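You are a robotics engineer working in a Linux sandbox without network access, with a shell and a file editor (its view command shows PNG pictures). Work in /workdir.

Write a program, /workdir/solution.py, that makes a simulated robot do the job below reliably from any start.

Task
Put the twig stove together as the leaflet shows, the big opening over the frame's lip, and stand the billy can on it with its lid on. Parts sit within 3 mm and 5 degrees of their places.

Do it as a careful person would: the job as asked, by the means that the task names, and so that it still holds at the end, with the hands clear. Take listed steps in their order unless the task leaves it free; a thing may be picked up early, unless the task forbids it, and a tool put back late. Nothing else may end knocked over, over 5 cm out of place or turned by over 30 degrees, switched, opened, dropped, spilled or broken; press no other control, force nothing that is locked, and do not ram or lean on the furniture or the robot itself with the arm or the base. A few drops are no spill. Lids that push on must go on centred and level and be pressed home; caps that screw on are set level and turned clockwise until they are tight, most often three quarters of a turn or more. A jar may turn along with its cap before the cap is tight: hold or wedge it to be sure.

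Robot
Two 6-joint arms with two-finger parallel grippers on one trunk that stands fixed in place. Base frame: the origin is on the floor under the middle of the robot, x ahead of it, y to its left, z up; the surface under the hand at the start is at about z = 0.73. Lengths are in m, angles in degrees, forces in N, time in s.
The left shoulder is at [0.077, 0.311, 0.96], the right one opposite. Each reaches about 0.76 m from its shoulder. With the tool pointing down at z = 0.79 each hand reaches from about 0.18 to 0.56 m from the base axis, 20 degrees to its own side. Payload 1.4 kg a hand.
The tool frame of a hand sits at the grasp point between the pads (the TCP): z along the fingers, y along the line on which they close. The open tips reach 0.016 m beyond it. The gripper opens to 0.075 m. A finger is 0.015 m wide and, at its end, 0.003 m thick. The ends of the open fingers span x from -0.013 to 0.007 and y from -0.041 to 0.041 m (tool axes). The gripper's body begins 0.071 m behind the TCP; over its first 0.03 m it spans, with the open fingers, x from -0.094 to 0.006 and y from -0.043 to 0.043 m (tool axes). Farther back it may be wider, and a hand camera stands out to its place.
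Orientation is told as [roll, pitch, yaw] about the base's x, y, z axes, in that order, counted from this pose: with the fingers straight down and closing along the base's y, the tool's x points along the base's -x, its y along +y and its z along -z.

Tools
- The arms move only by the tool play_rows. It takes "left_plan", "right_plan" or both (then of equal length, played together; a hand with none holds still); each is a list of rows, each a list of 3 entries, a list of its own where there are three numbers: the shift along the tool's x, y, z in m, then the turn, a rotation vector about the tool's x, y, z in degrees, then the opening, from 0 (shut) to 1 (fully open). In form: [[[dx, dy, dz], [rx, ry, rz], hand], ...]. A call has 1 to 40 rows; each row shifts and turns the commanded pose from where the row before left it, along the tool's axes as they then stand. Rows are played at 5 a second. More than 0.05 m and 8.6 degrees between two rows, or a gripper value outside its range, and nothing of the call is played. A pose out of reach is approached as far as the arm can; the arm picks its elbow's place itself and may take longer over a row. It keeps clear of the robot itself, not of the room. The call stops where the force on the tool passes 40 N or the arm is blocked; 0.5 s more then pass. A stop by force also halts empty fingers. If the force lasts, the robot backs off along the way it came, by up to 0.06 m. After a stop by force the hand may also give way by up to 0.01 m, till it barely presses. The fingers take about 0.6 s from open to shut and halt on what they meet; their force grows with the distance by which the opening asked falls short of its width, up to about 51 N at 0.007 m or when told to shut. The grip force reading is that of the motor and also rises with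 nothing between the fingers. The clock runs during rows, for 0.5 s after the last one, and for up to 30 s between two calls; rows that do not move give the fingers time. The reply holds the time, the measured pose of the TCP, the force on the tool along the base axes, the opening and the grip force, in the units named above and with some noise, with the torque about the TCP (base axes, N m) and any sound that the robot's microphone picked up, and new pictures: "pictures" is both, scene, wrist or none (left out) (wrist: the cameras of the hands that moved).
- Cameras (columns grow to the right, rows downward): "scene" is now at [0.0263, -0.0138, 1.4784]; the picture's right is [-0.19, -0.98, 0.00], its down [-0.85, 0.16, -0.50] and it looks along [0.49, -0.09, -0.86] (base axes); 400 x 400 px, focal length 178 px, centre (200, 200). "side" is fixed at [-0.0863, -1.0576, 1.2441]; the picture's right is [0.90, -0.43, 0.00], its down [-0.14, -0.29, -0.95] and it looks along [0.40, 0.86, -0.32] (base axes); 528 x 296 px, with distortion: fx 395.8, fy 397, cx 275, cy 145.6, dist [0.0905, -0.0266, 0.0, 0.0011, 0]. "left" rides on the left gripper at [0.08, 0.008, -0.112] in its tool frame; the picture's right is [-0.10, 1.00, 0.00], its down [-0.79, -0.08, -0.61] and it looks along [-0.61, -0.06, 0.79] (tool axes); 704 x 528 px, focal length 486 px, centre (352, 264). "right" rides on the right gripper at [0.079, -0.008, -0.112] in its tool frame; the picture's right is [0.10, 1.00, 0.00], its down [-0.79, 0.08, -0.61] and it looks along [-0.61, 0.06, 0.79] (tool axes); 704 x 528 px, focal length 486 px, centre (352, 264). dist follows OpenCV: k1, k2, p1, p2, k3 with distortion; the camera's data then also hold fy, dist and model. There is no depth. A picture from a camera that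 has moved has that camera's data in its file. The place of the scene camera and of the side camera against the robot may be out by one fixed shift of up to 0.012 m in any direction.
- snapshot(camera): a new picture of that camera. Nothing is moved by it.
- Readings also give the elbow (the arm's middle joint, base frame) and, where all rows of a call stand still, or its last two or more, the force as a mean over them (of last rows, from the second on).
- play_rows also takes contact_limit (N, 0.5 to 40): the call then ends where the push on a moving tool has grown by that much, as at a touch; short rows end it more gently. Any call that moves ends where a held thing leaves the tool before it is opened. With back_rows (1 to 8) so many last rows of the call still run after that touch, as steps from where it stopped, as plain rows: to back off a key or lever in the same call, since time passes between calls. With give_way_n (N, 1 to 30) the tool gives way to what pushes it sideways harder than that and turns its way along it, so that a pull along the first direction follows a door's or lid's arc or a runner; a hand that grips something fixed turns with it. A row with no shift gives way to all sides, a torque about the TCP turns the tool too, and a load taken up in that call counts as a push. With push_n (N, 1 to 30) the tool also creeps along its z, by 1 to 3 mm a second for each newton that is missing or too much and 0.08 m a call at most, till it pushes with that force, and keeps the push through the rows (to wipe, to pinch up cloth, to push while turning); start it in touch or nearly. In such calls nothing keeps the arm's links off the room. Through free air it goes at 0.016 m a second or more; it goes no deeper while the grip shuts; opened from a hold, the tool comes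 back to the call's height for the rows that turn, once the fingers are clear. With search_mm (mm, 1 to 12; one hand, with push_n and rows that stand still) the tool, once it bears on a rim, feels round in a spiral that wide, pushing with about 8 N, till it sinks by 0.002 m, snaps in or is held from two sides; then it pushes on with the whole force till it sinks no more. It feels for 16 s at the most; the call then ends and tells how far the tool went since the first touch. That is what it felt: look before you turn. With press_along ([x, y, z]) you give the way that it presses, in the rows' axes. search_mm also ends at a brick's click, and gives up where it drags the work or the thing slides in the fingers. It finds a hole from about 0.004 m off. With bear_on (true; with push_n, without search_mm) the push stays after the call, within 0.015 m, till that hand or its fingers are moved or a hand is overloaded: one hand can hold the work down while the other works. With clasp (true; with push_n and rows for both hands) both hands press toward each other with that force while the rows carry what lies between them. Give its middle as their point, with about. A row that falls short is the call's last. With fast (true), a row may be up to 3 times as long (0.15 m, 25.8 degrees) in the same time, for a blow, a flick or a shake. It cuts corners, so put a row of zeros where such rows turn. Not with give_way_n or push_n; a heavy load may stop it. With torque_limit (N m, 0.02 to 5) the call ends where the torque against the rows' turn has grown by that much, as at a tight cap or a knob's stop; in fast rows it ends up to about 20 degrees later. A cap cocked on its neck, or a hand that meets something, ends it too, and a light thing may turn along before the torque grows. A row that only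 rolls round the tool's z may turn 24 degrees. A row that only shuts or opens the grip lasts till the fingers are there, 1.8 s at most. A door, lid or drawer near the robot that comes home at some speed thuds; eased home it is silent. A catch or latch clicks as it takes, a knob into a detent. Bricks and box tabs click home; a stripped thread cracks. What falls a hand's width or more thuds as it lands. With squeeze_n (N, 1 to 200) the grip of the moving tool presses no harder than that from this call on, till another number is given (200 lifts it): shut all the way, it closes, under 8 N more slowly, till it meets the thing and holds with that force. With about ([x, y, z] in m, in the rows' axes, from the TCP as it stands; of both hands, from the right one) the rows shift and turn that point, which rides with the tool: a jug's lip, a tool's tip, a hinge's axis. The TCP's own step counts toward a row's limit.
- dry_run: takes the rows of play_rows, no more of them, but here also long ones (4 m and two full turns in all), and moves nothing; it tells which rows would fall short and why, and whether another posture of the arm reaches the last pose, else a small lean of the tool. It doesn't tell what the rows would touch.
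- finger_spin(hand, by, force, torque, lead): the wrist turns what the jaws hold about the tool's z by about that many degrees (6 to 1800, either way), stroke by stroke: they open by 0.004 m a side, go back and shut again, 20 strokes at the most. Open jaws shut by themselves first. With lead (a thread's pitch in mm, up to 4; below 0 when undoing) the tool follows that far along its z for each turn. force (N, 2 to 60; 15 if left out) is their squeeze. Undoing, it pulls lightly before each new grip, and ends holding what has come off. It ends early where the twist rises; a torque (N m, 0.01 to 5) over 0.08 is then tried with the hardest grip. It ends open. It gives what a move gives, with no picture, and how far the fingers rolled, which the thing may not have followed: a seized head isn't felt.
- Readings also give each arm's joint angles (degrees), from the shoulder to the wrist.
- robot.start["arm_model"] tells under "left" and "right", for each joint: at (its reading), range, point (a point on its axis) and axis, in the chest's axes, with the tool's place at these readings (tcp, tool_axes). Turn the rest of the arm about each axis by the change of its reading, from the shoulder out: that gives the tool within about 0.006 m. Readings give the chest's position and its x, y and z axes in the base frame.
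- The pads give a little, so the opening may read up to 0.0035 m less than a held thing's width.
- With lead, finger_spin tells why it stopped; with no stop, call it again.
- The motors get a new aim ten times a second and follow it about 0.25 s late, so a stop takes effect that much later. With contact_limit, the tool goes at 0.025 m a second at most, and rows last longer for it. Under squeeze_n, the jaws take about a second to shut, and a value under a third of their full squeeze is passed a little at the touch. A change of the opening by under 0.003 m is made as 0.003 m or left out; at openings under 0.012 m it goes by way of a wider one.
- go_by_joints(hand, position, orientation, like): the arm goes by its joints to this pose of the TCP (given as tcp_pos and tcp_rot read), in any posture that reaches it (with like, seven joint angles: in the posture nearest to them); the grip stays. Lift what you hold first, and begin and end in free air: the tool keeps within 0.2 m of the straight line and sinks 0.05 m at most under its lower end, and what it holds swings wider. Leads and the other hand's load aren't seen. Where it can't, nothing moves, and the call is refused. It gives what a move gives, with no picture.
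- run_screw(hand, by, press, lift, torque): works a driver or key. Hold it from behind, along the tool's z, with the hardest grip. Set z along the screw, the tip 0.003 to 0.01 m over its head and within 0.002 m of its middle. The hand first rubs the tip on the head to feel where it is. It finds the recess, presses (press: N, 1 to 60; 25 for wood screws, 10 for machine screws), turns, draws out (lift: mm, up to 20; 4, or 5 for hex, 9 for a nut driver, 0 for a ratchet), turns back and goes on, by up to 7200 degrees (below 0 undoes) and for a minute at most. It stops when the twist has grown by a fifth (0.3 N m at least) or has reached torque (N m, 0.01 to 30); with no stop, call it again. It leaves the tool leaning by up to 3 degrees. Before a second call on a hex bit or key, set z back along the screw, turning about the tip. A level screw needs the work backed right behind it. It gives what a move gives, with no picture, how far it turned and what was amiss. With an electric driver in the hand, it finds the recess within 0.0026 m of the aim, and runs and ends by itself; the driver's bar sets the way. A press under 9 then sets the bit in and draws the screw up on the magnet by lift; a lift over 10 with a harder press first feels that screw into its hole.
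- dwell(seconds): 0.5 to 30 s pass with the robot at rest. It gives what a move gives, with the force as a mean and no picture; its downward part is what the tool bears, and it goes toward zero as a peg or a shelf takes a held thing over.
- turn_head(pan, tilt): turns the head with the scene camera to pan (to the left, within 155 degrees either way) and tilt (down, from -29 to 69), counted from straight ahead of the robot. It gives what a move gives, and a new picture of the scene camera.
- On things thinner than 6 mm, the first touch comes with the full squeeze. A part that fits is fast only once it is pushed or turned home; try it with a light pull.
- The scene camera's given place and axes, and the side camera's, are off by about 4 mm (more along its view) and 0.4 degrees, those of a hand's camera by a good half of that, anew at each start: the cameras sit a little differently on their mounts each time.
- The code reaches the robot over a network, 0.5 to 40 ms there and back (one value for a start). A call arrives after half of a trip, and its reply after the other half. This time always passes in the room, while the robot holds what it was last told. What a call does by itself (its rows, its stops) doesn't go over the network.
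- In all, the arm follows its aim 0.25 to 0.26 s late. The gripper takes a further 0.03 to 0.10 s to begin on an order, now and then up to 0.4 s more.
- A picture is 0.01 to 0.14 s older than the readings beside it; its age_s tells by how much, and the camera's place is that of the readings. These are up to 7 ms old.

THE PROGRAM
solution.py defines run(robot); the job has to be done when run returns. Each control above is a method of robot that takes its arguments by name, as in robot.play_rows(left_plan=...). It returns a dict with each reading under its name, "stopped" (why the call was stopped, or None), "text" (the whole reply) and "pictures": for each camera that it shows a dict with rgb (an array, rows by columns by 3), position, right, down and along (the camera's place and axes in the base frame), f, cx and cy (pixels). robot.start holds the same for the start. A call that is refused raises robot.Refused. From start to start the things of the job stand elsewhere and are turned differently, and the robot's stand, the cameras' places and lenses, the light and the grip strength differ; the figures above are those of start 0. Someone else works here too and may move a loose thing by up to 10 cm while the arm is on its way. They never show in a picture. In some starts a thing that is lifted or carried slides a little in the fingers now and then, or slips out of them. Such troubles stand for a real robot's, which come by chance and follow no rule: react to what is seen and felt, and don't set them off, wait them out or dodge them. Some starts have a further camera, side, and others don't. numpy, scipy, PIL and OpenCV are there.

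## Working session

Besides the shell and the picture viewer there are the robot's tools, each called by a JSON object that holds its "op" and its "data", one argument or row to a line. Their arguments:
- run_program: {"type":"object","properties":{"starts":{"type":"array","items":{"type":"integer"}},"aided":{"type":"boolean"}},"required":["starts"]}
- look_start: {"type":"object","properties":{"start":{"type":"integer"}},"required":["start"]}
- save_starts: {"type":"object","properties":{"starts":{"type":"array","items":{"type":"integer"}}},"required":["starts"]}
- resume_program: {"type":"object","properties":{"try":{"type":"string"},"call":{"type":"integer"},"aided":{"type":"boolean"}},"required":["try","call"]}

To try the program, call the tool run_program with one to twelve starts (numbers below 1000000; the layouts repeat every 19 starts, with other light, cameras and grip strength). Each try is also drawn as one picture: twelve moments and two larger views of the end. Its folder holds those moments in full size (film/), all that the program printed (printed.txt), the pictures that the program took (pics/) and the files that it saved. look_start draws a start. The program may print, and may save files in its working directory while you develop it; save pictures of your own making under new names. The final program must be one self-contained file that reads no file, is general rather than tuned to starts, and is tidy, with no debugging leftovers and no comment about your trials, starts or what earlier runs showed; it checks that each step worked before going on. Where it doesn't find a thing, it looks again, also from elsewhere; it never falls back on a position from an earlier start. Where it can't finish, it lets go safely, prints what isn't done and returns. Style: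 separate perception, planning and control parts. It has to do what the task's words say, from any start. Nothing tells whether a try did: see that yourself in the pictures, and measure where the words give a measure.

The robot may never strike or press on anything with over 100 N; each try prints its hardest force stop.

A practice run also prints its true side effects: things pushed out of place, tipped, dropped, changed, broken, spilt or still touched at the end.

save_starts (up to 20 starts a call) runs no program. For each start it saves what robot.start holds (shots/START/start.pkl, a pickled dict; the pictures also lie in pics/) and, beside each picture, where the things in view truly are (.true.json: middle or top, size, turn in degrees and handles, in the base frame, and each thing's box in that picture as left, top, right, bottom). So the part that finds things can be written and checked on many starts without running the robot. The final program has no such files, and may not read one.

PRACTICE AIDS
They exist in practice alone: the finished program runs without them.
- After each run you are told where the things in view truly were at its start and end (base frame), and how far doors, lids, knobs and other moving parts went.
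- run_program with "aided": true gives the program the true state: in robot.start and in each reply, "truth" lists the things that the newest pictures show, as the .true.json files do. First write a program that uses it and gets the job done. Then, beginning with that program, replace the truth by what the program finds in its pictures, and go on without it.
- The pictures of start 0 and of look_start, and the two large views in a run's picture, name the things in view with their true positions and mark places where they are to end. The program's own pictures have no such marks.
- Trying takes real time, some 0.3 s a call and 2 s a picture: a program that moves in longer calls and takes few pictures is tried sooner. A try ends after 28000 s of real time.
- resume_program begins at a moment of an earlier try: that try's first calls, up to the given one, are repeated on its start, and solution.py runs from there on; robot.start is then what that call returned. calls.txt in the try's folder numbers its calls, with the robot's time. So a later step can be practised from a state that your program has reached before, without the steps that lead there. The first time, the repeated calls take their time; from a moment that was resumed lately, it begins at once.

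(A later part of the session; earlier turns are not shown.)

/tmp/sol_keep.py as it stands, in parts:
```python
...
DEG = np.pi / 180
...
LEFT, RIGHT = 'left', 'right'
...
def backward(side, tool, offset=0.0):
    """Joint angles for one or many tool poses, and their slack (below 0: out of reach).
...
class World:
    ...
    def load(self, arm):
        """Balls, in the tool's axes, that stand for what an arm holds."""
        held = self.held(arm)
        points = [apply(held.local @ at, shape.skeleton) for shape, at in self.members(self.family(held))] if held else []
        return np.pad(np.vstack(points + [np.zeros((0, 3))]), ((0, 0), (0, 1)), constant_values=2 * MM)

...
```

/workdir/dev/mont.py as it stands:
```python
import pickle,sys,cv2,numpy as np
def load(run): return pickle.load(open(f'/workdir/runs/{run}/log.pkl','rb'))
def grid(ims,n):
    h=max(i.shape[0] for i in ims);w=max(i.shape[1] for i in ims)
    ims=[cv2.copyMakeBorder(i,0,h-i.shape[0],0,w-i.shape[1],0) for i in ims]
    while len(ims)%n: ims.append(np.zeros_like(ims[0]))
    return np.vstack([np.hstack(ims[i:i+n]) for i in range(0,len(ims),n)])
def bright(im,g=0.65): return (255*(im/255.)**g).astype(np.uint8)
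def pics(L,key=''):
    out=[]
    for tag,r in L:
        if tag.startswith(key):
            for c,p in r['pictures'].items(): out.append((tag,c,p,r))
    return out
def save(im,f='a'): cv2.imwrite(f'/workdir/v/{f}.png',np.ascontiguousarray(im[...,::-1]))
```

```bash
cd /workdir; cp /tmp/sol_keep.py solution.py; cd dev; cat > id1s.py <<'E'
from lib import *
np.set_printoptions(precision=2,floatmode='fixed',sign=' ')
L=pickle.load(open('/workdir/runs/017_start0/log.pkl','rb'))
for x in L:
    c=backward(RIGHT,x['cmd'])[0]/DEG; q=backward(RIGHT,x['tool'])[0]/DEG
    print('%-10s'%x['tag'],'z%.0f'%(x['cmd'][2,3]*1e3),'%.1fs'%x['real'],'e',(x['tool']-x['cmd'])[:3,3]*1e3,'lag',c-q,'q',np.array(x['q'])[[1,3,4]],'d',(q[[1,2,3]]-np.array(x['q'])[[1,3,4]]))
E
OMP_NUM_THREADS=1 python3 id1s.py | cut -c1-150
```

```text
A go       z1000 0.9s e [-2.90  3.70 -4.30] lag [-0.53 -0.74  0.04 -0.59 -0.24  0.60] q [ 15.00  83.20  68.70] d [-0.06  0.00  0.03]
A still    z1000 0.4s e [-2.90  3.60 -4.30] lag [-0.51 -0.74  0.03 -0.58 -0.24  0.59] q [ 15.00  83.20  68.70] d [-0.07  0.01  0.03]
A still    z1000 0.4s e [-2.80  3.60 -4.30] lag [-0.51 -0.76  0.06 -0.59 -0.24  0.58] q [ 15.00  83.20  68.70] d [-0.04 -0.02  0.03]
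A still    z1000 0.4s e [-2.80  3.60 -4.20] lag [-0.52 -0.67 -0.04 -0.49 -0.21  0.59] q [ 15.00  83.20  68.70] d [-0.14  0.08 -0.07]
A up       z1000 0.7s e [-2.70  3.60 -4.10] lag [-0.51 -0.69  0.02 -0.52 -0.19  0.68] q [ 14.90  83.20  68.70] d [-0.01  0.03 -0.03]
A down     z980 0.8s e [ 0.20  3.50 -1.10] lag [-0.37 -0.68  0.64 -0.42 -0.22  0.49] q [ 14.60  87.50  63.90] d [-0.04  0.06  0.02]
A ramp0    z978 0.5s e [ 0.60  2.70 -1.30] lag [-0.23 -0.71  0.63 -0.37 -0.25  0.35] q [ 14.60  88.00  63.40] d [-0.02  0.04  0.02]
A ramp0    z976 0.5s e [ 0.90  3.00 -1.00] lag [-0.28 -0.70  0.68 -0.34 -0.21  0.39] q [ 14.60  88.50  62.90] d [-0.04 -0.05  0.03]
A ramp0    z974 0.4s e [-0.30  2.40 -2.00] lag [-0.26 -0.62  0.36 -0.32 -0.18  0.39] q [ 14.50  89.20  62.50] d [-0.03  0.03 -0.04]
A ramp0    z972 0.4s e [-0.20  2.30 -1.80] lag [-0.24 -0.63  0.43 -0.37 -0.18  0.37] q [ 14.50  89.60  62.00] d [-0.01  0.02  0.05]
A ramp0    z970 0.4s e [ 0.10  2.40 -1.60] lag [-0.25 -0.61  0.44 -0.31 -0.15  0.38] q [ 14.50  90.00  61.60] d [-0.03  0.06 -0.06]
A ramp0    z968 0.4s e [-0.20  2.40 -1.20] lag [-0.25 -0.64  0.57 -0.51 -0.18  0.38] q [ 14.40  90.50  61.20] d [ 0.11 -0.13  0.08]
A ramp0    z966 0.4s e [-0.10  2.10 -0.80] lag [-0.22 -0.55  0.54 -0.47 -0.16  0.34] q [ 14.40  90.90  60.80] d [ 0.02 -0.06 -0.01]
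A ramp0    z964 0.5s e [ 0.00  2.20 -0.40] lag [-0.24 -0.48  0.54 -0.44 -0.12  0.36] q [ 14.40  91.20  60.40] d [-0.03  0.08 -0.09]
A ramp0    z962 0.5s e [-0.30  2.30 -0.90] lag [-0.27 -0.43  0.36 -0.32 -0.12  0.39] q [ 14.40  91.90  59.70] d [-0.06 -0.01  0.04]
A ramp0    z960 0.5s e [ 0.10  2.10 -0.30] lag [-0.18 -0.47  0.55 -0.43 -0.23  0.29] q [ 14.40  92.20  59.30] d [-0.01 -0.06  0.10]
A ramp0    z958 0.4s e [-0.40  1.80 -0.40] lag [-0.18 -0.46  0.52 -0.53 -0.16  0.31] q [ 14.40  92.70  58.90] d [ 0.01 -0.11  0.16]
A ramp0    z956 0.6s e [-0.00  2.00 -0.10] lag [-0.18 -0.35  0.43 -0.34 -0.21  0.29] q [ 14.40  93.00  58.50] d [-0.08  0.10 -0.09]
A up       z1000 0.8s e [-2.20  1.10 -4.70] lag [-0.17 -0.14 -0.84  0.29 -0.13  0.32] q [ 14.40  84.00  67.90] d [-0.06  0.09 -0.05]
A down     z980 0.7s e [-1.00  1.30 -1.60] lag [-0.12 -0.39  0.16 -0.34 -0.21  0.25] q [ 14.30  87.90  64.00] d [-0.03  0.14 -0.15]
A ramp1    z978 0.4s e [-0.20  1.60  0.20] lag [-0.14 -0.50  0.71 -0.68 -0.17  0.27] q [ 14.30  88.00  63.70] d [ 0.07 -0.04  0.03]
A ramp1    z976 0.4s e [ 0.30  1.80  0.60] lag [-0.13 -0.41  0.67 -0.51 -0.22  0.24] q [ 14.30  88.30  63.20] d [-0.03  0.17 -0.10]
A ramp1    z974 0.5s e [-0.60  1.70  0.00] lag [-0.18 -0.42  0.56 -0.61 -0.17  0.30] q [ 14.30  89.00  62.80] d [-0.03  0.04 -0.05]
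A ramp1    z972 0.4s e [-0.50  1.80 -0.80] lag [-0.19 -0.44  0.41 -0.44 -0.16  0.31] q [ 14.30  89.60  62.10] d [-0.00  0.04  0.02]
A ramp1    z970 0.4s e [ 0.50  1.90  0.50] lag [-0.14 -0.45  0.70 -0.50 -0.22  0.25] q [ 14.30  89.80  61.80] d [ 0.01 -0.00 -0.07]
A ramp1    z968 0.4s e [-0.40  1.60 -1.00] lag [-0.15 -0.45  0.37 -0.39 -0.17  0.28] q [ 14.30  90.50  61.20] d [ 0.02  0.07 -0.03]
A ramp1    z966 0.5s e [-0.50  1.20 -1.00] lag [-0.09 -0.41  0.32 -0.38 -0.19  0.22] q [ 14.30  91.00  60.70] d [-0.02  0.07  0.00]
A ramp1    z964 0.5s e [-0.00  1.50  0.60] lag [-0.13 -0.43  0.70 -0.65 -0.15  0.25] q [ 14.30  91.10  60.50] d [ 0.02  0.02  0.02]
A ramp1    z962 0.6s e [-0.30  1.60  0.00] lag [-0.16 -0.38  0.50 -0.50 -0.14  0.28] q [ 14.30  91.80  59.90] d [-0.02 -0.04  0.02]
A ramp1    z960 0.5s e [-0.40  1.60  0.00] lag [-0.17 -0.35  0.47 -0.49 -0.14  0.28] q [ 14.30  92.20  59.50] d [-0.02  0.01 -0.03]
A ramp1    z958 0.5s e [ 0.20  1.40  1.10] lag [-0.08 -0.34  0.69 -0.60 -0.23  0.19] q [ 14.30  92.50  59.10] d [-0.01 -0.08  0.02]
A ramp1    z956 0.5s e [ 0.20  1.90  1.30] lag [-0.17 -0.28  0.65 -0.53 -0.18  0.27] q [ 14.30  92.90  58.60] d [-0.05 -0.02  0.01]
A up       z1000 0.7s e [-1.90  0.70 -3.50] lag [-0.11 -0.12 -0.61  0.13 -0.11  0.25] q [ 14.30  84.00  67.90] d [ 0.01 -0.14  0.11]
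A down     z980 0.7s e [ 0.10  1.10  1.10] lag [-0.08 -0.35  0.71 -0.63 -0.13  0.19] q [ 14.30  87.50  64.10] d [-0.07 -0.01  0.04]
A ramp2    z978 0.7s e [ 0.30  1.50  1.40] lag [-0.13 -0.42  0.87 -0.72 -0.12  0.24] q [ 14.30  87.90  63.70] d [-0.01 -0.10  0.07]
A ramp2    z976 0.7s e [ 0.20  1.70  0.90] lag [-0.17 -0.41  0.74 -0.61 -0.11  0.28] q [ 14.20  88.40  63.20] d [ 0.07 -0.01  0.00]
A ramp2    z974 0.7s e [ 0.70  1.50  1.30] lag [-0.08 -0.38  0.79 -0.55 -0.20  0.19] q [ 14.30  88.80  62.70] d [-0.06  0.01 -0.01]
A ramp2    z972 0.9s e [ 0.20  1.60  1.10] lag [-0.15 -0.40  0.77 -0.65 -0.12  0.26] q [ 14.20  89.20  62.40] d [ 0.05  0.08 -0.07]
A ramp2    z970 1.0s e [-0.10  1.60  0.90] lag [-0.15 -0.42  0.76 -0.71 -0.14  0.27] q [ 14.20  89.80  61.90] d [ 0.08 -0.06  0.04]
A ramp2    z968 1.0s e [ 0.70  1.60  0.80] lag [-0.10 -0.38  0.67 -0.44 -0.20  0.20] q [ 14.20  90.30  61.30] d [ 0.05 -0.03 -0.08]
A ramp2    z966 0.8s e [ 0.50  1.60  0.90] lag [-0.14 -0.45  0.79 -0.62 -0.12  0.25] q [ 14.20  90.70  60.90] d [ 0.13 -0.11  0.04]
A ramp2    z964 0.9s e [ 1.00  1.60  1.80] lag [-0.10 -0.34  0.84 -0.56 -0.17  0.20] q [ 14.20  91.00  60.50] d [ 0.03 -0.02 -0.07]
A ramp2    z962 0.7s e [ 0.40  1.70  1.50] lag [-0.13 -0.31  0.74 -0.58 -0.19  0.23] q [ 14.20  91.50  60.00] d [ 0.02  0.01  0.01]
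A ramp2    z960 0.9s e [ 1.00  1.20  1.90] lag [-0.04 -0.31  0.82 -0.57 -0.19  0.14] q [ 14.20  91.90  59.50] d [ 0.03 -0.04  0.04]
A ramp2    z958 0.7s e [-0.60  0.90  0.20] lag [-0.07 -0.26  0.40 -0.51 -0.17  0.19] q [ 14.20  92.70  59.00] d [ 0.01  0.01  0.03]
A ramp2    z956 0.8s e [ 0.40  1.30  1.80] lag [-0.08 -0.18  0.64 -0.51 -0.18  0.18] q [ 14.20  92.80  58.70] d [-0.04  0.09 -0.11]
A up       z1000 0.9s e [ 0.10  1.10  1.50] lag [-0.08 -0.08  0.44 -0.32 -0.15  0.17] q [ 14.30  82.80  68.40] d [-0.02  0.00  0.06]
A slow     z950 2.9s e [ 0.50  1.50  3.90] lag [-0.11 -0.17  1.11 -0.99 -0.17  0.20] q [ 14.20  93.70  57.70] d [ 0.05 -0.03  0.03]
A still    z950 0.4s e [ 0.50  1.50  3.80] lag [-0.11 -0.17  1.09 -0.97 -0.17  0.20] q [ 14.20  93.70  57.70] d [ 0.05 -0.01  0.00]
A up       z1000 0.6s e [-0.80  1.50  0.20] lag [-0.15 -0.07  0.14 -0.22 -0.21  0.16] q [ 14.30  83.10  68.40] d [-0.04  0.01 -0.04]
A slow     z950 3.0s e [ 1.40  1.30  5.40] lag [-0.05 -0.24  1.52 -1.24 -0.16  0.14] q [ 14.20  93.40  57.90] d [ 0.11 -0.15  0.08]
A still    z950 0.5s e [ 1.40  1.30  5.30] lag [-0.05 -0.24  1.50 -1.22 -0.16  0.14] q [ 14.20  93.40  57.90] d [ 0.11 -0.13  0.05]
A up       z1000 0.8s e [ 0.10  0.50  2.70] lag [ 0.02 -0.07  0.71 -0.58 -0.17  0.08] q [ 14.30  82.60  68.70] d [-0.03 -0.06  0.03]
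A slow     z950 2.5s e [ 1.40  1.00  6.40] lag [-0.02 -0.11  1.59 -1.34 -0.11  0.20] q [ 14.20  93.10  58.10] d [-0.01  0.08 -0.03]
A still    z950 0.4s e [ 1.40  0.90  6.40] lag [ 0.00 -0.11  1.58 -1.34 -0.11  0.18] q [ 14.20  93.10  58.10] d [-0.01  0.09 -0.03]
A up       z1000 0.6s e [-0.60 -0.30  3.40] lag [ 0.09 -0.10  0.92 -0.98 -0.15  0.02] q [ 14.30  82.40  69.10] d [ 0.00 -0.08  0.02]
A gentle   z950 0.8s e [ 1.50  0.80  6.40] lag [ 0.02 -0.12  1.60 -1.33 -0.15  0.07] q [ 14.20  93.20  58.10] d [-0.00 -0.02 -0.03]
A still    z950 0.3s e [ 1.50  0.80  6.40] lag [ 0.02 -0.12  1.60 -1.33 -0.15  0.07] q [ 14.20  93.20  58.10] d [-0.00 -0.02 -0.03]
A up       z1000 0.8s e [ 0.70  0.70  3.30] lag [-0.00 -0.14  0.92 -0.64 -0.14  0.09] q [ 14.30  82.40  68.70] d [ 0.04 -0.08  0.08]
A gentle   z950 0.9s e [ 1.10  1.40  6.70] lag [-0.08 -0.16  1.72 -1.51 -0.17  0.07] q [ 14.20  93.00  58.30] d [ 0.04  0.05 -0.05]
A still    z950 0.3s e [ 1.10  1.40  6.60] lag [-0.08 -0.16  1.70 -1.49 -0.17  0.07] q [ 14.20  93.00  58.30] d [ 0.04  0.07 -0.07]
A up       z1000 0.6s e [ 0.10  0.80  4.50] lag [-0.04 -0.05  1.08 -0.88 -0.15  0.03] q [ 14.30  82.20  69.00] d [-0.05 -0.04  0.02]
A gentle   z950 1.3s e [ 2.10  1.60  7.60] lag [-0.10 -0.10  1.83 -1.39 -0.08  0.07] q [ 14.20  92.80  58.20] d [-0.02  0.14 -0.07]
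A still    z950 0.4s e [ 2.10  1.60  7.60] lag [-0.09 -0.19  1.95 -1.52 -0.12  0.07] q [ 14.20  92.80  58.20] d [ 0.07  0.02  0.05]
A rampup   z952 0.5s e [ 2.10  1.60  5.70] lag [-0.09 -0.23  1.57 -1.10 -0.12  0.07] q [ 14.20  92.80  58.30] d [ 0.07 -0.00 -0.02]
A rampup   z954 0.5s e [ 1.10  1.20  4.00] lag [-0.05 -0.20  1.16 -0.91 -0.18  0.04] q [ 14.20  92.80  58.60] d [ 0.01 -0.01 -0.07]
A rampup   z956 0.4s e [ 0.60  0.80  2.10] lag [-0.02 -0.30  0.87 -0.73 -0.14  0.04] q [ 14.20  92.70  58.80] d [ 0.08 -0.04  0.01]
A rampup   z958 0.5s e [ 0.60  0.20  2.30] lag [ 0.07 -0.27  0.87 -0.77 -0.14  0.04] q [ 14.20  92.20  59.30] d [ 0.02  0.04 -0.00]
A rampup   z960 0.4s e [ 0.80  1.00  2.70] lag [-0.06 -0.27  0.96 -0.76 -0.11  0.06] q [ 14.20  91.70  59.70] d [-0.00  0.03  0.03]
A rampup   z962 0.4s e [ 1.10  0.90  2.50] lag [-0.03 -0.34  0.99 -0.73 -0.12  0.03] q [ 14.20  91.20  60.20] d [ 0.04  0.06 -0.05]
A rampup   z964 0.4s e [ 1.20  1.00  1.90] lag [-0.04 -0.37  0.90 -0.60 -0.11  0.05] q [ 14.20  91.00  60.50] d [ 0.06 -0.08 -0.02]
A rampup   z966 0.5s e [ 0.30  0.20  1.30] lag [ 0.07 -0.32  0.71 -0.66 -0.17  0.05] q [ 14.20  90.60  61.00] d [-0.01  0.07 -0.02]
A rampup   z968 0.5s e [ 0.70  0.60  0.90] lag [ 0.03 -0.43  0.77 -0.60 -0.16  0.09] q [ 14.20  90.30  61.30] d [ 0.10 -0.12  0.08]
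A rampup   z970 0.6s e [ 1.00  0.30  1.40] lag [ 0.07 -0.39  0.82 -0.60 -0.14  0.04] q [ 14.20  89.70  61.80] d [ 0.05 -0.02  0.03]
A rampup   z972 0.5s e [ 1.20  0.70  1.50] lag [ 0.00 -0.37  0.81 -0.52 -0.10  0.10] q [ 14.20  89.20  62.20] d [ 0.03  0.04 -0.00]
A rampup   z974 0.5s e [ 1.00  0.40  2.00] lag [ 0.06 -0.40  0.97 -0.74 -0.14  0.05] q [ 14.20  88.70  62.90] d [ 0.06 -0.08 -0.03]
B go       z980 1.1s e [-0.90 -3.20  6.20] lag [ 0.17  0.11  1.29 -1.51  0.44  0.41] q [ 45.20  46.50  48.50] d [-0.18  0.30 -0.22]
B still    z980 0.3s e [-0.90 -3.10  6.20] lag [ 0.16  0.10  1.31 -1.52  0.44  0.41] q [ 45.20  46.50  48.50] d [-0.17  0.28 -0.21]
B still    z980 0.4s e [-0.90 -3.10  6.30] lag [ 0.18  0.09  1.35 -1.54  0.37  0.33] q [ 45.20  46.50  48.50] d [-0.16  0.25 -0.18]
B still    z980 0.3s e [-0.80 -3.00  6.30] lag [ 0.17  0.04  1.44 -1.58  0.38  0.33] q [ 45.20  46.40  48.50] d [-0.11  0.26 -0.14]
B up       z980 0.6s e [-0.80 -2.90  6.30] lag [ 0.16  0.03  1.46 -1.59  0.38  0.34] q [ 45.20  46.40  48.50] d [-0.10  0.23 -0.13]
B down     z960 0.6s e [ 3.50 -1.50  6.00] lag [ 0.18 -1.04  3.14 -2.00  0.37  0.32] q [ 45.20  51.30  43.40] d [-0.00 -0.05  0.06]
B ramp0    z958 0.5s e [ 2.90 -1.60  3.80] lag [ 0.17 -0.99  2.64 -1.75  0.38  0.33] q [ 45.10  52.10  42.90] d [-0.01  0.20 -0.19]
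B ramp0    z956 0.5s e [ 2.60 -1.80  3.50] lag [ 0.18 -1.11  2.87 -2.06  0.37  0.33] q [ 45.10  52.70  42.50] d [ 0.05 -0.08  0.03]
B ramp0    z954 0.6s e [ 2.40 -1.60  2.30] lag [ 0.16 -1.14  2.69 -1.96  0.31  0.26] q [ 45.10  53.40  41.90] d [ 0.04 -0.07  0.04]
B ramp0    z952 0.5s e [ 2.10 -1.80  1.50] lag [ 0.17 -1.11  2.50 -1.90  0.31  0.26] q [ 45.10  54.00  41.40] d [-0.03  0.04 -0.01]
B ramp0    z950 0.5s e [ 1.80 -1.70 -0.30] lag [ 0.15 -1.09  2.12 -1.62  0.32  0.27] q [ 45.10  54.80  40.70] d [-0.08  0.14 -0.06]
B ramp0    z948 0.5s e [ 2.90 -1.40  0.40] lag [ 0.16 -1.22  2.39 -1.58  0.31  0.26] q [ 45.10  55.20  40.10] d [ 0.02 -0.03  0.02]
B ramp0    z946 0.5s e [ 2.40 -1.40  0.40] lag [ 0.14 -1.17  2.36 -1.69  0.33  0.28] q [ 45.10  55.70  39.80] d [-0.05 -0.01 -0.04]
B ramp0    z944 0.6s e [ 1.90 -1.60 -0.90] lag [ 0.14 -1.21  2.23 -1.72  0.32  0.28] q [ 45.10  56.30  39.30] d [-0.03  0.00  0.03]
B ramp0    z942 0.4s e [ 2.20 -1.60 -0.00] lag [ 0.15 -1.18  2.33 -1.75  0.32  0.27] q [ 45.00  56.60  38.90] d [ 0.03  0.08 -0.01]
B ramp0    z940 0.5s e [ 1.60 -1.60 -0.60] lag [ 0.13 -1.10  2.11 -1.71  0.33  0.29] q [ 45.00  57.20  38.50] d [-0.06  0.17 -0.11]
B ramp0    z938 0.4s e [ 2.40 -1.00  0.10] lag [ 0.10 -1.16  2.27 -1.61  0.35  0.31] q [ 45.00  57.60  37.90] d [-0.00  0.06 -0.06]
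B ramp0    z936 0.4s e [ 2.10 -1.50 -0.30] lag [ 0.14 -1.24  2.41 -1.88  0.32  0.28] q [ 45.00  58.10  37.60] d [ 0.08 -0.13  0.05]
B up       z980 0.7s e [ 1.50 -2.00  7.40] lag [ 0.17 -0.22  1.90 -1.29  0.32  0.25] q [ 45.30  46.30  48.00] d [ 0.05 -0.11  0.06]
B down     z960 0.7s e [ 0.70 -2.20 -0.90] lag [ 0.17 -0.86  1.63 -1.47  0.24  0.18] q [ 45.10  52.50  43.10] d [-0.08  0.26 -0.17]
B ramp1    z958 0.4s e [ 1.50 -1.60  1.50] lag [ 0.14 -0.99  2.31 -1.82  0.26  0.20] q [ 45.10  52.60  42.80] d [-0.01  0.03 -0.02]
B ramp1    z956 0.5s e [ 1.10 -1.60 -1.40] lag [ 0.13 -1.02  1.79 -1.47  0.27  0.22] q [ 45.10  53.70  42.00] d [-0.03 -0.01 -0.06]
B ramp1    z954 0.5s e [ 1.10 -1.50 -1.70] lag [ 0.11 -1.02  1.71 -1.40  0.28  0.22] q [ 45.10  54.20  41.50] d [-0.08  0.11 -0.12]
B ramp1    z952 0.4s e [ 1.20 -1.70 -2.00] lag [ 0.14 -1.14  1.90 -1.56  0.26  0.20] q [ 45.10  54.70  41.00] d [-0.00 -0.06  0.06]
B ramp1    z950 0.4s e [ 1.60 -1.70 -0.50] lag [ 0.16 -1.16  2.22 -1.77  0.25  0.19] q [ 45.10  54.80  40.70] d [-0.02  0.03  0.09]
B ramp1    z948 0.4s e [ 1.10 -1.50 -1.40] lag [ 0.12 -1.12  2.00 -1.68  0.28  0.22] q [ 45.10  55.50  40.30] d [-0.08  0.05 -0.07]
B ramp1    z946 0.4s e [ 1.60 -1.50 -0.20] lag [ 0.13 -1.16  2.29 -1.84  0.26  0.21] q [ 45.00  55.80  39.90] d [ 0.03 -0.04  0.01]
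B ramp1    z944 0.4s e [ 1.60 -1.30 -1.00] lag [ 0.11 -1.15  2.11 -1.65  0.28  0.22] q [ 45.00  56.40  39.20] d [ 0.01  0.03  0.06]
B ramp1    z942 0.4s e [ 1.90 -1.30  1.10] lag [ 0.12 -1.14  2.50 -1.97  0.27  0.22] q [ 45.00  56.50  39.10] d [-0.02  0.01  0.01]
B ramp1    z940 0.5s e [ 2.20 -1.10  0.10] lag [ 0.12 -1.22  2.43 -1.81  0.28  0.22] q [ 45.00  57.20  38.40] d [ 0.06 -0.15  0.09]
B ramp1    z938 0.4s e [ 1.70 -1.10 -0.30] lag [ 0.10 -1.18  2.30 -1.83  0.29  0.24] q [ 45.00  57.70  38.00] d [ 0.02 -0.07  0.06]
B ramp1    z936 0.4s e [ 0.60 -1.80 -3.80] lag [ 0.13 -1.11  1.54 -1.43  0.27  0.22] q [ 45.00  58.90  37.20] d [-0.05 -0.05 -0.00]
B up       z980 0.8s e [ 1.60 -1.00  6.20] lag [ 0.08 -0.13  1.41 -0.79  0.31  0.24] q [ 45.20  46.90  47.40] d [ 0.06 -0.22  0.16]
B down     z960 0.7s e [ 0.70 -1.10 -1.20] lag [ 0.06 -0.85  1.49 -1.24  0.32  0.27] q [ 45.00  52.80  42.80] d [ 0.00  0.10 -0.10]
B ramp2    z958 0.9s e [ 1.00 -1.20  0.90] lag [ 0.08 -0.86  1.94 -1.58  0.30  0.25] q [ 45.00  52.90  42.70] d [-0.04  0.10 -0.16]
B ramp2    z956 1.1s e [ 0.50 -1.40 -0.90] lag [ 0.09 -0.87  1.64 -1.47  0.23  0.16] q [ 45.00  53.70  42.10] d [-0.08  0.14 -0.16]
B ramp2    z954 0.9s e [ 1.20 -1.20  0.10] lag [ 0.09 -1.00  2.05 -1.65  0.30  0.24] q [ 45.00  54.00  41.60] d [ 0.00 -0.03  0.03]
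B ramp2    z952 0.8s e [ 0.60 -1.90 -1.10] lag [ 0.14 -0.95  1.78 -1.63  0.26  0.21] q [ 45.00  54.70  41.20] d [-0.09  0.07 -0.07]
B ramp2    z950 0.7s e [ 0.10 -1.40 -1.80] lag [ 0.08 -0.95  1.67 -1.62  0.23  0.17] q [ 44.80  55.40  40.60] d [ 0.08 -0.01  0.04]
B ramp2    z948 0.7s e [ 0.70 -1.30 -0.00] lag [ 0.09 -0.92  1.93 -1.71  0.23  0.16] q [ 44.80  55.60  40.30] d [ 0.02  0.03 -0.05]
B ramp2    z946 0.9s e [ 0.60 -1.40 -1.50] lag [ 0.09 -0.97  1.72 -1.55  0.30  0.25] q [ 44.80  56.30  39.60] d [ 0.05  0.04  0.02]
B ramp2    z944 0.9s e [ 0.50 -1.50 -1.10] lag [ 0.11 -0.92  1.73 -1.61  0.22  0.15] q [ 44.70  56.90  39.10] d [ 0.08 -0.09  0.11]
B ramp2    z942 0.9s e [ 0.10 -1.30 -1.40] lag [ 0.07 -0.81  1.47 -1.46  0.24  0.18] q [ 44.70  57.40  38.70] d [-0.04  0.14 -0.10]
B ramp2    z940 0.9s e [-0.30 -1.30 -2.10] lag [ 0.05 -0.80  1.34 -1.44  0.25  0.20] q [ 44.60  58.20  38.00] d [ 0.04 -0.06  0.12]
B ramp2    z938 0.8s e [ 0.40 -1.10 -0.40] lag [ 0.06 -0.80  1.62 -1.52  0.25  0.19] q [ 44.60  58.30  37.80] d [ 0.03  0.02 -0.05]
B ramp2    z936 0.9s e [ 0.90 -0.80  1.10] lag [ 0.05 -0.85  2.01 -1.76  0.26  0.20] q [ 44.60  58.50  37.40] d [ 0.09 -0.13  0.13]
B up       z980 0.8s e [ 0.50 -1.50  8.70] lag [ 0.10  0.30  1.20 -0.90  0.23  0.15] q [ 44.90  46.80  47.80] d [-0.07  0.10 -0.13]
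B slow     z930 2.3s e [ 0.30 -1.00  1.90] lag [ 0.04 -0.62  1.80 -1.77  0.26  0.20] q [ 44.50  59.90  36.20] d [ 0.00 -0.01  0.01]
B still    z930 0.5s e [ 0.30 -1.40  0.90] lag [ 0.09 -0.59  1.50 -1.52  0.23  0.17] q [ 44.50  60.10  36.00] d [-0.04  0.08 -0.04]
B up       z980 0.8s e [ 0.40 -1.40 11.10] lag [ 0.09  0.28  1.74 -1.32  0.24  0.16] q [ 44.80  46.50  48.00] d [ 0.05 -0.14  0.09]
B slow     z930 2.9s e [-1.30 -1.60 -0.90] lag [ 0.05 -0.35  0.78 -1.23  0.26  0.20] q [ 44.20  60.80  35.80] d [ 0.03  0.11 -0.13]
B still    z930 0.4s e [-1.30 -1.60 -0.90] lag [ 0.05 -0.35  0.78 -1.23  0.26  0.20] q [ 44.20  60.90  35.80] d [ 0.03  0.01 -0.13]
B up       z980 0.8s e [-1.50 -1.80  7.00] lag [ 0.06  0.72  0.22 -0.64  0.26  0.19] q [ 44.40  47.90  47.40] d [ 0.01 -0.02  0.01]
B slow     z930 2.4s e [-1.70 -1.70 -0.10] lag [ 0.04 -0.22  0.74 -1.32  0.26  0.20] q [ 44.10  60.90  35.80] d [-0.00  0.05 -0.04]
B still    z930 0.4s e [-1.70 -1.70 -0.10] lag [ 0.04 -0.22  0.74 -1.32  0.26  0.20] q [ 44.10  60.90  35.80] d [-0.00  0.05 -0.04]
B up       z980 0.7s e [-1.60 -1.90  8.60] lag [ 0.06  0.96  0.07 -0.53  0.26  0.18] q [ 44.30  47.90  47.40] d [-0.12  0.12 -0.10]
B gentle   z930 1.0s e [-2.30 -2.10  0.80] lag [ 0.06 -0.01  0.58 -1.37  0.25  0.19] q [ 43.90  61.10  35.80] d [-0.01  0.01  0.01]
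B still    z930 0.5s e [-2.30 -2.10  0.80] lag [ 0.06 -0.01  0.58 -1.37  0.25  0.19] q [ 43.90  61.10  35.80] d [-0.01  0.01  0.01]
B up       z980 0.8s e [-1.20 -1.40 10.00] lag [ 0.04  1.11 -0.02 -0.29  0.21  0.12] q [ 44.10  48.00  47.10] d [-0.08  0.11 -0.03]
B gentle   z930 1.0s e [-1.80 -1.80  1.40] lag [ 0.05  0.04  0.53 -1.17  0.26  0.20] q [ 43.90  61.10  35.70] d [-0.07  0.06 -0.09]
B still    z930 0.4s e [-1.80 -1.80  1.40] lag [ 0.06  0.04  0.53 -1.17  0.19  0.11] q [ 43.90  61.10  35.70] d [-0.07  0.06 -0.09]
B up       z980 0.7s e [-0.60 -1.50 11.80] lag [ 0.07  0.76  1.01 -0.97  0.19  0.09] q [ 44.30  47.20  47.70] d [ 0.07 -0.11  0.04]
B gentle   z930 1.3s e [-1.80 -1.60 -0.70] lag [ 0.04 -0.10  0.35 -0.95  0.20  0.13] q [ 44.00  61.20  35.50] d [-0.02  0.14 -0.12]
B still    z930 0.4s e [-1.90 -1.60 -0.70] lag [ 0.04 -0.07  0.30 -0.93  0.20  0.13] q [ 44.00  61.20  35.50] d [-0.05  0.19 -0.14]
B rampup   z932 0.5s e [-2.10 -2.40 -2.90] lag [ 0.10 -0.17  0.06 -0.79  0.22  0.16] q [ 44.10  61.20  35.70] d [-0.07  0.00 -0.03]
B rampup   z934 0.7s e [-2.10 -1.60 -4.10] lag [ 0.03 -0.15 -0.29 -0.36  0.20  0.14] q [ 44.00  61.10  35.70] d [-0.00  0.02 -0.02]
B rampup   z936 0.6s e [-1.60 -2.10 -3.90] lag [ 0.09 -0.12 -0.34 -0.24  0.23  0.17] q [ 44.00  60.60  36.20] d [-0.04  0.13 -0.19]
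B rampup   z938 0.5s e [-2.10 -2.10 -4.60] lag [ 0.07 -0.20 -0.27 -0.43  0.24  0.18] q [ 44.00  60.30  36.60] d [ 0.04 -0.09  0.05]
B rampup   z940 0.5s e [-1.20 -1.50 -1.80] lag [ 0.05 -0.18  0.18 -0.61  0.19  0.12] q [ 44.00  59.40  37.20] d [ 0.02 -0.11  0.09]
B rampup   z942 0.5s e [-1.40 -1.80 -2.40] lag [ 0.08 -0.20  0.13 -0.63  0.17  0.10] q [ 44.00  59.00  37.70] d [ 0.05 -0.12  0.08]
B rampup   z944 0.4s e [-1.90 -2.00 -3.90] lag [ 0.08 -0.14 -0.26 -0.40  0.17  0.10] q [ 44.00  58.80  38.00] d [ 0.00 -0.00  0.00]
B rampup   z946 0.4s e [-0.60 -1.40 -1.10] lag [ 0.06 -0.13  0.17 -0.44  0.18  0.11] q [ 44.00  57.80  38.60] d [ 0.01  0.08 -0.09]
B rampup   z948 0.4s e [-1.60 -1.80 -3.60] lag [ 0.07 -0.13 -0.27 -0.31  0.18  0.10] q [ 44.00  57.80  38.80] d [ 0.03  0.03  0.05]
B rampup   z950 0.4s e [-1.80 -2.00 -3.70] lag [ 0.08 -0.04 -0.44 -0.22  0.17  0.09] q [ 44.00  57.40  39.30] d [-0.03  0.09 -0.06]
B rampup   z952 0.5s e [-0.50 -1.40  1.30] lag [ 0.07 -0.09  0.60 -0.81  0.18  0.10] q [ 44.00  56.10  40.20] d [ 0.05 -0.15  0.10]
B rampup   z954 0.5s e [-1.20 -1.50 -0.50] lag [ 0.05 -0.08  0.27 -0.69  0.19  0.12] q [ 44.00  55.90  40.60] d [ 0.08 -0.15  0.07]
```

```bash
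cd /workdir; awk '/place .* lid/{p=1} p' runs/016_start2/printed.txt | grep -v "^ *[0-9]* *#" | cut -c1-200 | head -90
```

```text
1434  place left lid  at[ 0.  0. 63.]
1434   hover left tilt44 17.0 0.0
1458   align left lid billy can at[ 0.  0. 63.] 5.0
1462    settle 2 moves -> 1.4
1467    descend to 13: -0.6,-0.4/2 -0.8,-0.2/1 0.8,-0.7/4 0.7,-0.4/3 -0.8,-0.7/-2
1475    descend to 8: -1.0,-0.2/-0 1.2,-0.4/2 -0.5,0.5/-2
1475    = err [-0.5  0.5  5.5] [ 0.   0.2 -0. ] TRUE [-0.6 -0.8  3. ] yaw 82 tilt 0
1475   lower left lid billy can at[ 0.  0. 63.] -4.0 4.0
1491    descend to -4: -0.2,0.4/0 0.8,0.2/3 2.3,-0.5/6 3.0,-0.9/10 3.2,-1.0/14 2.8,-2.2/18 3.6,-1.8/21
Trying again: the billy can is not where it was.
1493  relocate billy can 
1503  put_back left
1503   hover left tilt45 12.0 0.0
1544   descend to -8: 0.9,-0.3/2 0.7,-2.0/7 0.8,-2.0/6 0.2,-0.5/7 0.1,-0.5/9 1.9,-3.9/17 2.9,-6.2/24
1549  pick left billy can tilt20
1549   grasp left billy can tilt20
1549    hover left tilt19 34.0 373.3
1557    settle 2 moves -> 1.2
1561    settle 1 moves -> 1.0
1565    settle 4 moves -> 1.2
1569    width 4.4
1573  place left billy can  at[  0.   0. 128.]
1573   hover left tilt20 12.0 0.0
1598   align left billy can frame at[  0.   0. 128.] 0.0
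1615    settle 2 moves -> 3.6
1618    descend to 8: 0.8,1.2/-3 0.8,1.2/-2 -1.9,-1.0/-5
1625    settle 2 moves -> 1.7
1628    descend to 8: -0.2,-0.1/2 1.7,2.2/2 -0.2,-0.4/-1
1636    descend to 2: -0.5,0.5/2 1.5,-1.1/1
1636    = err [ 1.5 -1.1  3.5] [-0.2 -0.5 -0.3] TRUE [ 1.6 -0.8  3. ] yaw -1 tilt 1
1636   lower left billy can frame at[  0.   0. 128.] -4.0 4.0
1647    descend to -4: 1.9,-1.1/1 0.9,-1.4/5 2.3,0.1/9 2.5,0.5/13 2.2,0.9/16 1.5,1.0/20
1653    = err [ 1.9  0.9 -0.2] [ 0.4 -0.4 -0.1] TRUE [1.9 0.2 0. ] yaw -1 tilt 1
1653   bed True [ 2.   0.8 -0.1]
1660   settle 3 moves -> 3.4
1663   descend to 2: -0.4,0.9/-3 0.0,0.3/-2 -0.8,-0.8/-3
1663   lower left billy can frame at[  0.   0. 128.] -4.0 4.0
1672    descend to -4: 0.5,0.3/3 0.6,0.5/7 0.6,0.8/11 -0.3,0.6/15 1.2,1.0/18
1679    = err [1.3 1.1 0.4] [ 0.6 -0.4 -0. ] TRUE [0.9 0.4 1. ] yaw -1 tilt 1
1679   bed True [1.3 1.1 0.3]
1683   settle 2 moves -> 0.5
1691   descend to 2: -0.9,-1.2/-5 -1.0,-1.0/-4 0.6,-0.1/-2 0.2,0.8/0 -1.2,-0.9/-0 0.6,0.4/1 0.4,-0.5/-1
1691   lower left billy can frame at[  0.   0. 128.] -4.0 4.0
1702    descend to -4: 0.7,1.0/4 0.9,0.5/8 1.0,0.3/11 1.0,0.9/15 1.6,1.4/19
1709    = err [2.2 1.6 0.4] [ 0.6 -0.6 -0.1] TRUE [2.1 1.1 1. ] yaw -1 tilt 1
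1709   bed True [2.2 1.7 0.3]
1717   settle 3 moves -> 2.3
1718   descend to 2: -0.1,0.1/-2
1718   lower left billy can frame at[  0.   0. 128.] -4.0 4.0
1730    descend to -4: 0.8,0.8/2 1.0,1.1/6 0.9,1.3/10 1.1,1.2/14 1.1,1.0/17 -2.0,-1.2/20
1738    = err [-1.7 -0.9 -0.5] [ 0.2  0.1 -0.2] TRUE [-1.5 -1.   0. ] yaw -1 tilt 0
1738   bed True [-1.7 -1.  -0.3]
1746   settle 2 moves -> 1.5
1748   descend to 2: -0.2,0.2/-2 -0.7,-0.7/-3
1748   lower left billy can frame at[  0.   0. 128.] -4.0 4.0
1759    descend to -4: 0.8,1.3/4 0.9,1.3/8 1.3,0.8/11 -0.2,0.3/15 0.8,1.3/19
1767    = err [ 0.7  1.7 -0. ] [ 0.5 -0.1 -0.1] TRUE [0.2 1.7 0. ] yaw -1 tilt 0
1767   bed True [ 0.7  1.7 -0. ]
1774   settle 2 moves -> 0.9
1782   descend to 2: -0.4,0.4/0 -0.2,-0.7/-1 0.6,-1.5/-3 0.6,0.2/-2 0.6,0.2/0 0.1,-0.2/-1
1782   lower left billy can frame at[  0.   0. 128.] -4.0 4.0
1793    descend to -4: -0.0,0.6/4 0.2,-0.4/8 0.8,1.1/12 0.9,1.4/15 0.8,1.3/19
1801    = err [1.1 1.4 0.1] [ 0.5 -0.3 -0.2] TRUE [1.2 1.4 1. ] yaw -1 tilt 1
1801   bed True [1.1 1.4 0.1]
1808   settle 2 moves -> 0.7
1814   descend to 2: -1.8,-1.3/-7 -0.1,-0.6/-4 -0.5,-0.7/-1 0.6,1.6/1 -0.6,-0.3/-0 0.3,-0.1/1
1814   lower left billy can frame at[  0.   0. 128.] -4.0 4.0
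1827    descend to -4: -0.1,-0.0/2 0.3,-0.0/6 0.5,0.4/10 0.2,0.4/13 2.6,2.1/17 2.9,1.0/21
1834    = err [2.  1.8 0.4] [ 0.5 -0.4  0.1] TRUE [1.4 2.4 0. ] yaw -1 tilt 1
1841   bed True [2.  1.8 0.1]
1847   = err [-0.3 -0.5 -0.2] [ 0.3  0.1 -0.2] TRUE [-0.6 -1.2  0. ] yaw -1 tilt 0
1847  pick left lid tilt43
1847   grasp left lid tilt43
1847    hover left tilt43 30.0 586.7
1860    settle 7 moves -> 0.7
1863    settle 3 moves -> 1.3
1867    settle 3 moves -> 0.7
1868    width 18.4
1872  place left lid  at[ 0.  0. 63.]
1872   hover left tilt41 17.0 0.0
1895   align left lid billy can at[ 0.  0. 63.] 5.0
1898    settle 2 moves -> 1.7
1902    descend to 13: -1.2,0.7/-3 -0.3,-0.5/-0 0.5,-0.2/-1 0.0,-0.4/-1
1913    descend to 8: -2.2,-0.2/-1 -0.2,-0.3/1 1.2,-0.3/4 1.1,0.5/1
1913    = err [1.1 0.5 8.2] [-0.1 -0.1 -0. ] TRUE [0.9 0.4 6. ] yaw 69 tilt 0
1913   lower left lid billy can at[ 0.  0. 63.] -4.0 4.0
1926    descend to -4: 0.8,0.1/1 -0.5,0.4/0 1.7,-0.5/4 1.8,-1.1/7 3.3,-1.9/11 3.5,-2.4/15 3.6,-2.9/18
1928    = err [ 0.8 -0.2 -2.9] [-0.6 -1.  -0. ] TRUE [ 0.8 -1.7 -2. ] yaw 68 tilt 0
1928   bed True [ 1.  -0.9 -1.5]
1935   settle 3 moves -> 2.2
```

```bash
cd /workdir; for r in 0 1 2; do echo == $r; grep -E "TRUE \[|place |pick " runs/016_start$r/printed.txt | awk '/place .* pot bar/{p=1} /pick .* billy can/{p=0} p' | cut -c1-130; done
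```

```text
== 0
1244  place left pot bar  at[  0.  24. 104.]
1307    = err [ 0.5  1.  13.8] [ 0.1 -0.2 -0.1] TRUE [ 0.5  1.  13. ] yaw 0 tilt 0
1330    = err [-2.4 -0.8 -0.3] [-0.5  0.4  0.1] TRUE [-2.9 -0.3  0. ] yaw 0 tilt 0
1362    = err [-2.3 -0.5 -0.1] [-0.4  0.3 -0.3] TRUE [-2.9 -0.3  0. ] yaw 0 tilt 0
1396    = err [-2.  -0.5 -0.1] [-0.4  0.3 -0.1] TRUE [-1.9 -0.5  0. ] yaw 0 tilt 1
1434    = err [-1.  -1.2  0.2] [-0.4  0.6 -0.2] TRUE [-0.9 -0.7  0. ] yaw 0 tilt 1
1469    = err [-1.4 -0.5  0.4] [-0.2  0.4 -0.1] TRUE [-1.9 -0.5  0. ] yaw 0 tilt 1
1501    = err [-1.5 -0.5  0.1] [-0.3  0.4  0.2] TRUE [-1.9 -0.5  0. ] yaw 0 tilt 1
1533    = err [-2.4 -0.5 -0. ] [-0.2  0.6 -0. ] TRUE [-2.9 -0.3  0. ] yaw 0 tilt 1
1546   = err [ 1.7 -0.  -0.2] [-0.9  0.1  0.2] TRUE [1.5 0.8 0. ] yaw 0 tilt 0
1546  pick left pot bar tilt20
1565  place left pot bar  at[  0. -24. 104.]
1608    = err [ 1.8  2.5 11.6] [ 0.6 -0.6 -0.2] TRUE [ 1.9  2.8 13. ] yaw 0 tilt 3
1627    = err [-2.  -0.2 -0.8] [-1.2  0.6 -0.1] TRUE [-1.7  0.5  0. ] yaw 0 tilt 4
1654    = err [-1.2 -0.4 -0.4] [-0.3  0.   0. ] TRUE [-0.9 -0.7  0. ] yaw 0 tilt 2
1665   = err [-0.5 -0.  -0.2] [-0.1 -0.1 -0. ] TRUE [-0.7  0.3  0. ] yaw 0 tilt 0
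== 1
1059  place right pot bar  at[  0.  24. 104.]
1146    = err [-0.1  0.9 17.1] [ 0.  -0.1 -0.1] TRUE [ 2.6  2.2 15. ] yaw 0 tilt 1
1170    = err [0.1 0.7 2. ] [-0.   0.4 -0.2] TRUE [2.1 0.9 0. ] yaw 0 tilt 1
1182    = err [-2.8  0.   1.8] [0.4 0.5 0.3] TRUE [1.2 0.5 0. ] yaw 0 tilt 1
1195    = err [-2.8  0.2  1.4] [ 0.1  0.2 -0. ] TRUE [-1.1  0.7  0. ] yaw 0 tilt 1
1238    = err [-0.5  0.3  1.1] [ 0.   0.2 -0.1] TRUE [1.2 0.5 0. ] yaw 0 tilt 1
1250   = err [-0.1  0.5  0.6] [ 0.3 -0.3  0. ] TRUE [1.2 0.5 0. ] yaw 0 tilt 0
1250  pick right pot bar tilt28
1273  place right pot bar  at[  0. -24. 104.]
1345    = err [ 1.  -1.8 13.3] [-0.4 -0.5  0. ] TRUE [ 1.1 -2.2 13. ] yaw 0 tilt 1
1366    = err [-2.6  0.1  0.7] [0.4 0.4 0.2] TRUE [-1.8 -0.1  0. ] yaw 0 tilt 0
1399    = err [-2.3  0.3  0.6] [0.5 0.6 0.1] TRUE [-0.9  0.2  0. ] yaw 0 tilt 0
1439    = err [-2.6  0.7  0.5] [0.4 0.3 0.2] TRUE [-1.8 -0.1  0. ] yaw 0 tilt 0
1472    = err [-1.2 -0.2 -2.7] [-3.7  0.5  0.4] TRUE [-0.9  0.2  0. ] yaw 0 tilt 0
1534    = err [-2.4  3.6  7.9] [2.  0.7 0.2] TRUE [-2.  3.  8.] yaw 0 tilt 4
1548    = err [-2.7  3.7  8.1] [1.1 0.6 0.3] TRUE [-2.4  3.9  8. ] yaw 0 tilt 2
1562    = err [-2.4  4.7  8.5] [1.2 0.5 1.1] TRUE [-2.  3.  8.] yaw 0 tilt 2
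1579    = err [-2.1  2.8  4.8] [ 1.5  4.1 -2.1] TRUE [-1.7  2.1  4. ] yaw -2 tilt 5
1612    = err [ 1.5 -0.7 -0.1] [ 0.1 -0.1  0. ] TRUE [ 3.  -1.4  0. ] yaw 0 tilt 0
1643    = err [ 0.9 -0.6  0.2] [ 0.1 -0.   0.1] TRUE [ 1.7 -0.9  0. ] yaw 0 tilt 0
1658   = err [ 1.7 -3.  -1.5] [ 8.   1.2 -2.9] TRUE [-0.3 -9.2  4. ] yaw -9 tilt 10
1658  pick right pot bar tilt28
1676  pick right pot bar tilt28
1699  place right pot bar  at[  0. -24. 104.]
1744    = err [ 0.8 -0.1 17.3] [ 0.1 -0.2 -0.2] TRUE [ 0.4 -0.3 18. ] yaw 0 tilt 0
1773    = err [-0.6  0.6  0.2] [-0.3  0.2 -0.2] TRUE [0.  0.6 0. ] yaw 0 tilt 0
1786   = err [-0.4  0.1 -0. ] [ 0.7  0.  -0. ] TRUE [ 0.4 -0.3  0. ] yaw 0 tilt 0
== 2
 886  place left pot bar  at[  0.  24. 104.]
 919    = err [-0.9 -0.8 17.2] [-0.3  0.2  0.1] TRUE [-1.  -0.2 17. ] yaw 0 tilt 0
 936    = err [-1.6 -0.2  0.3] [-0.2  0.2 -0.2] TRUE [-1.  -0.2  0. ] yaw 0 tilt 0
 965    = err [-0.5  0.7  0.5] [-0.2  0.1 -0.1] TRUE [-0.7  0.8  0. ] yaw 0 tilt 0
 976   = err [0.3 0.1 0.2] [-0.4  0.1  0.2] TRUE [0.3 0.5 0. ] yaw 0 tilt 0
 977  pick left pot bar tilt20
 990  place left pot bar  at[  0. -24. 104.]
1044    = err [ 1.6  0.8 14.4] [ 0.  -0.2  0. ] TRUE [ 1.8  0.8 14. ] yaw 0 tilt 0
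1065    = err [-0.1  1.   0.3] [-0.2  0.3 -0.2] TRUE [0.8 1.  0. ] yaw 0 tilt 0
1075   = err [ 0.4  0.5 -0.1] [-0.  -0.  -0.1] TRUE [0.8 1.  0. ] yaw 0 tilt 0
```

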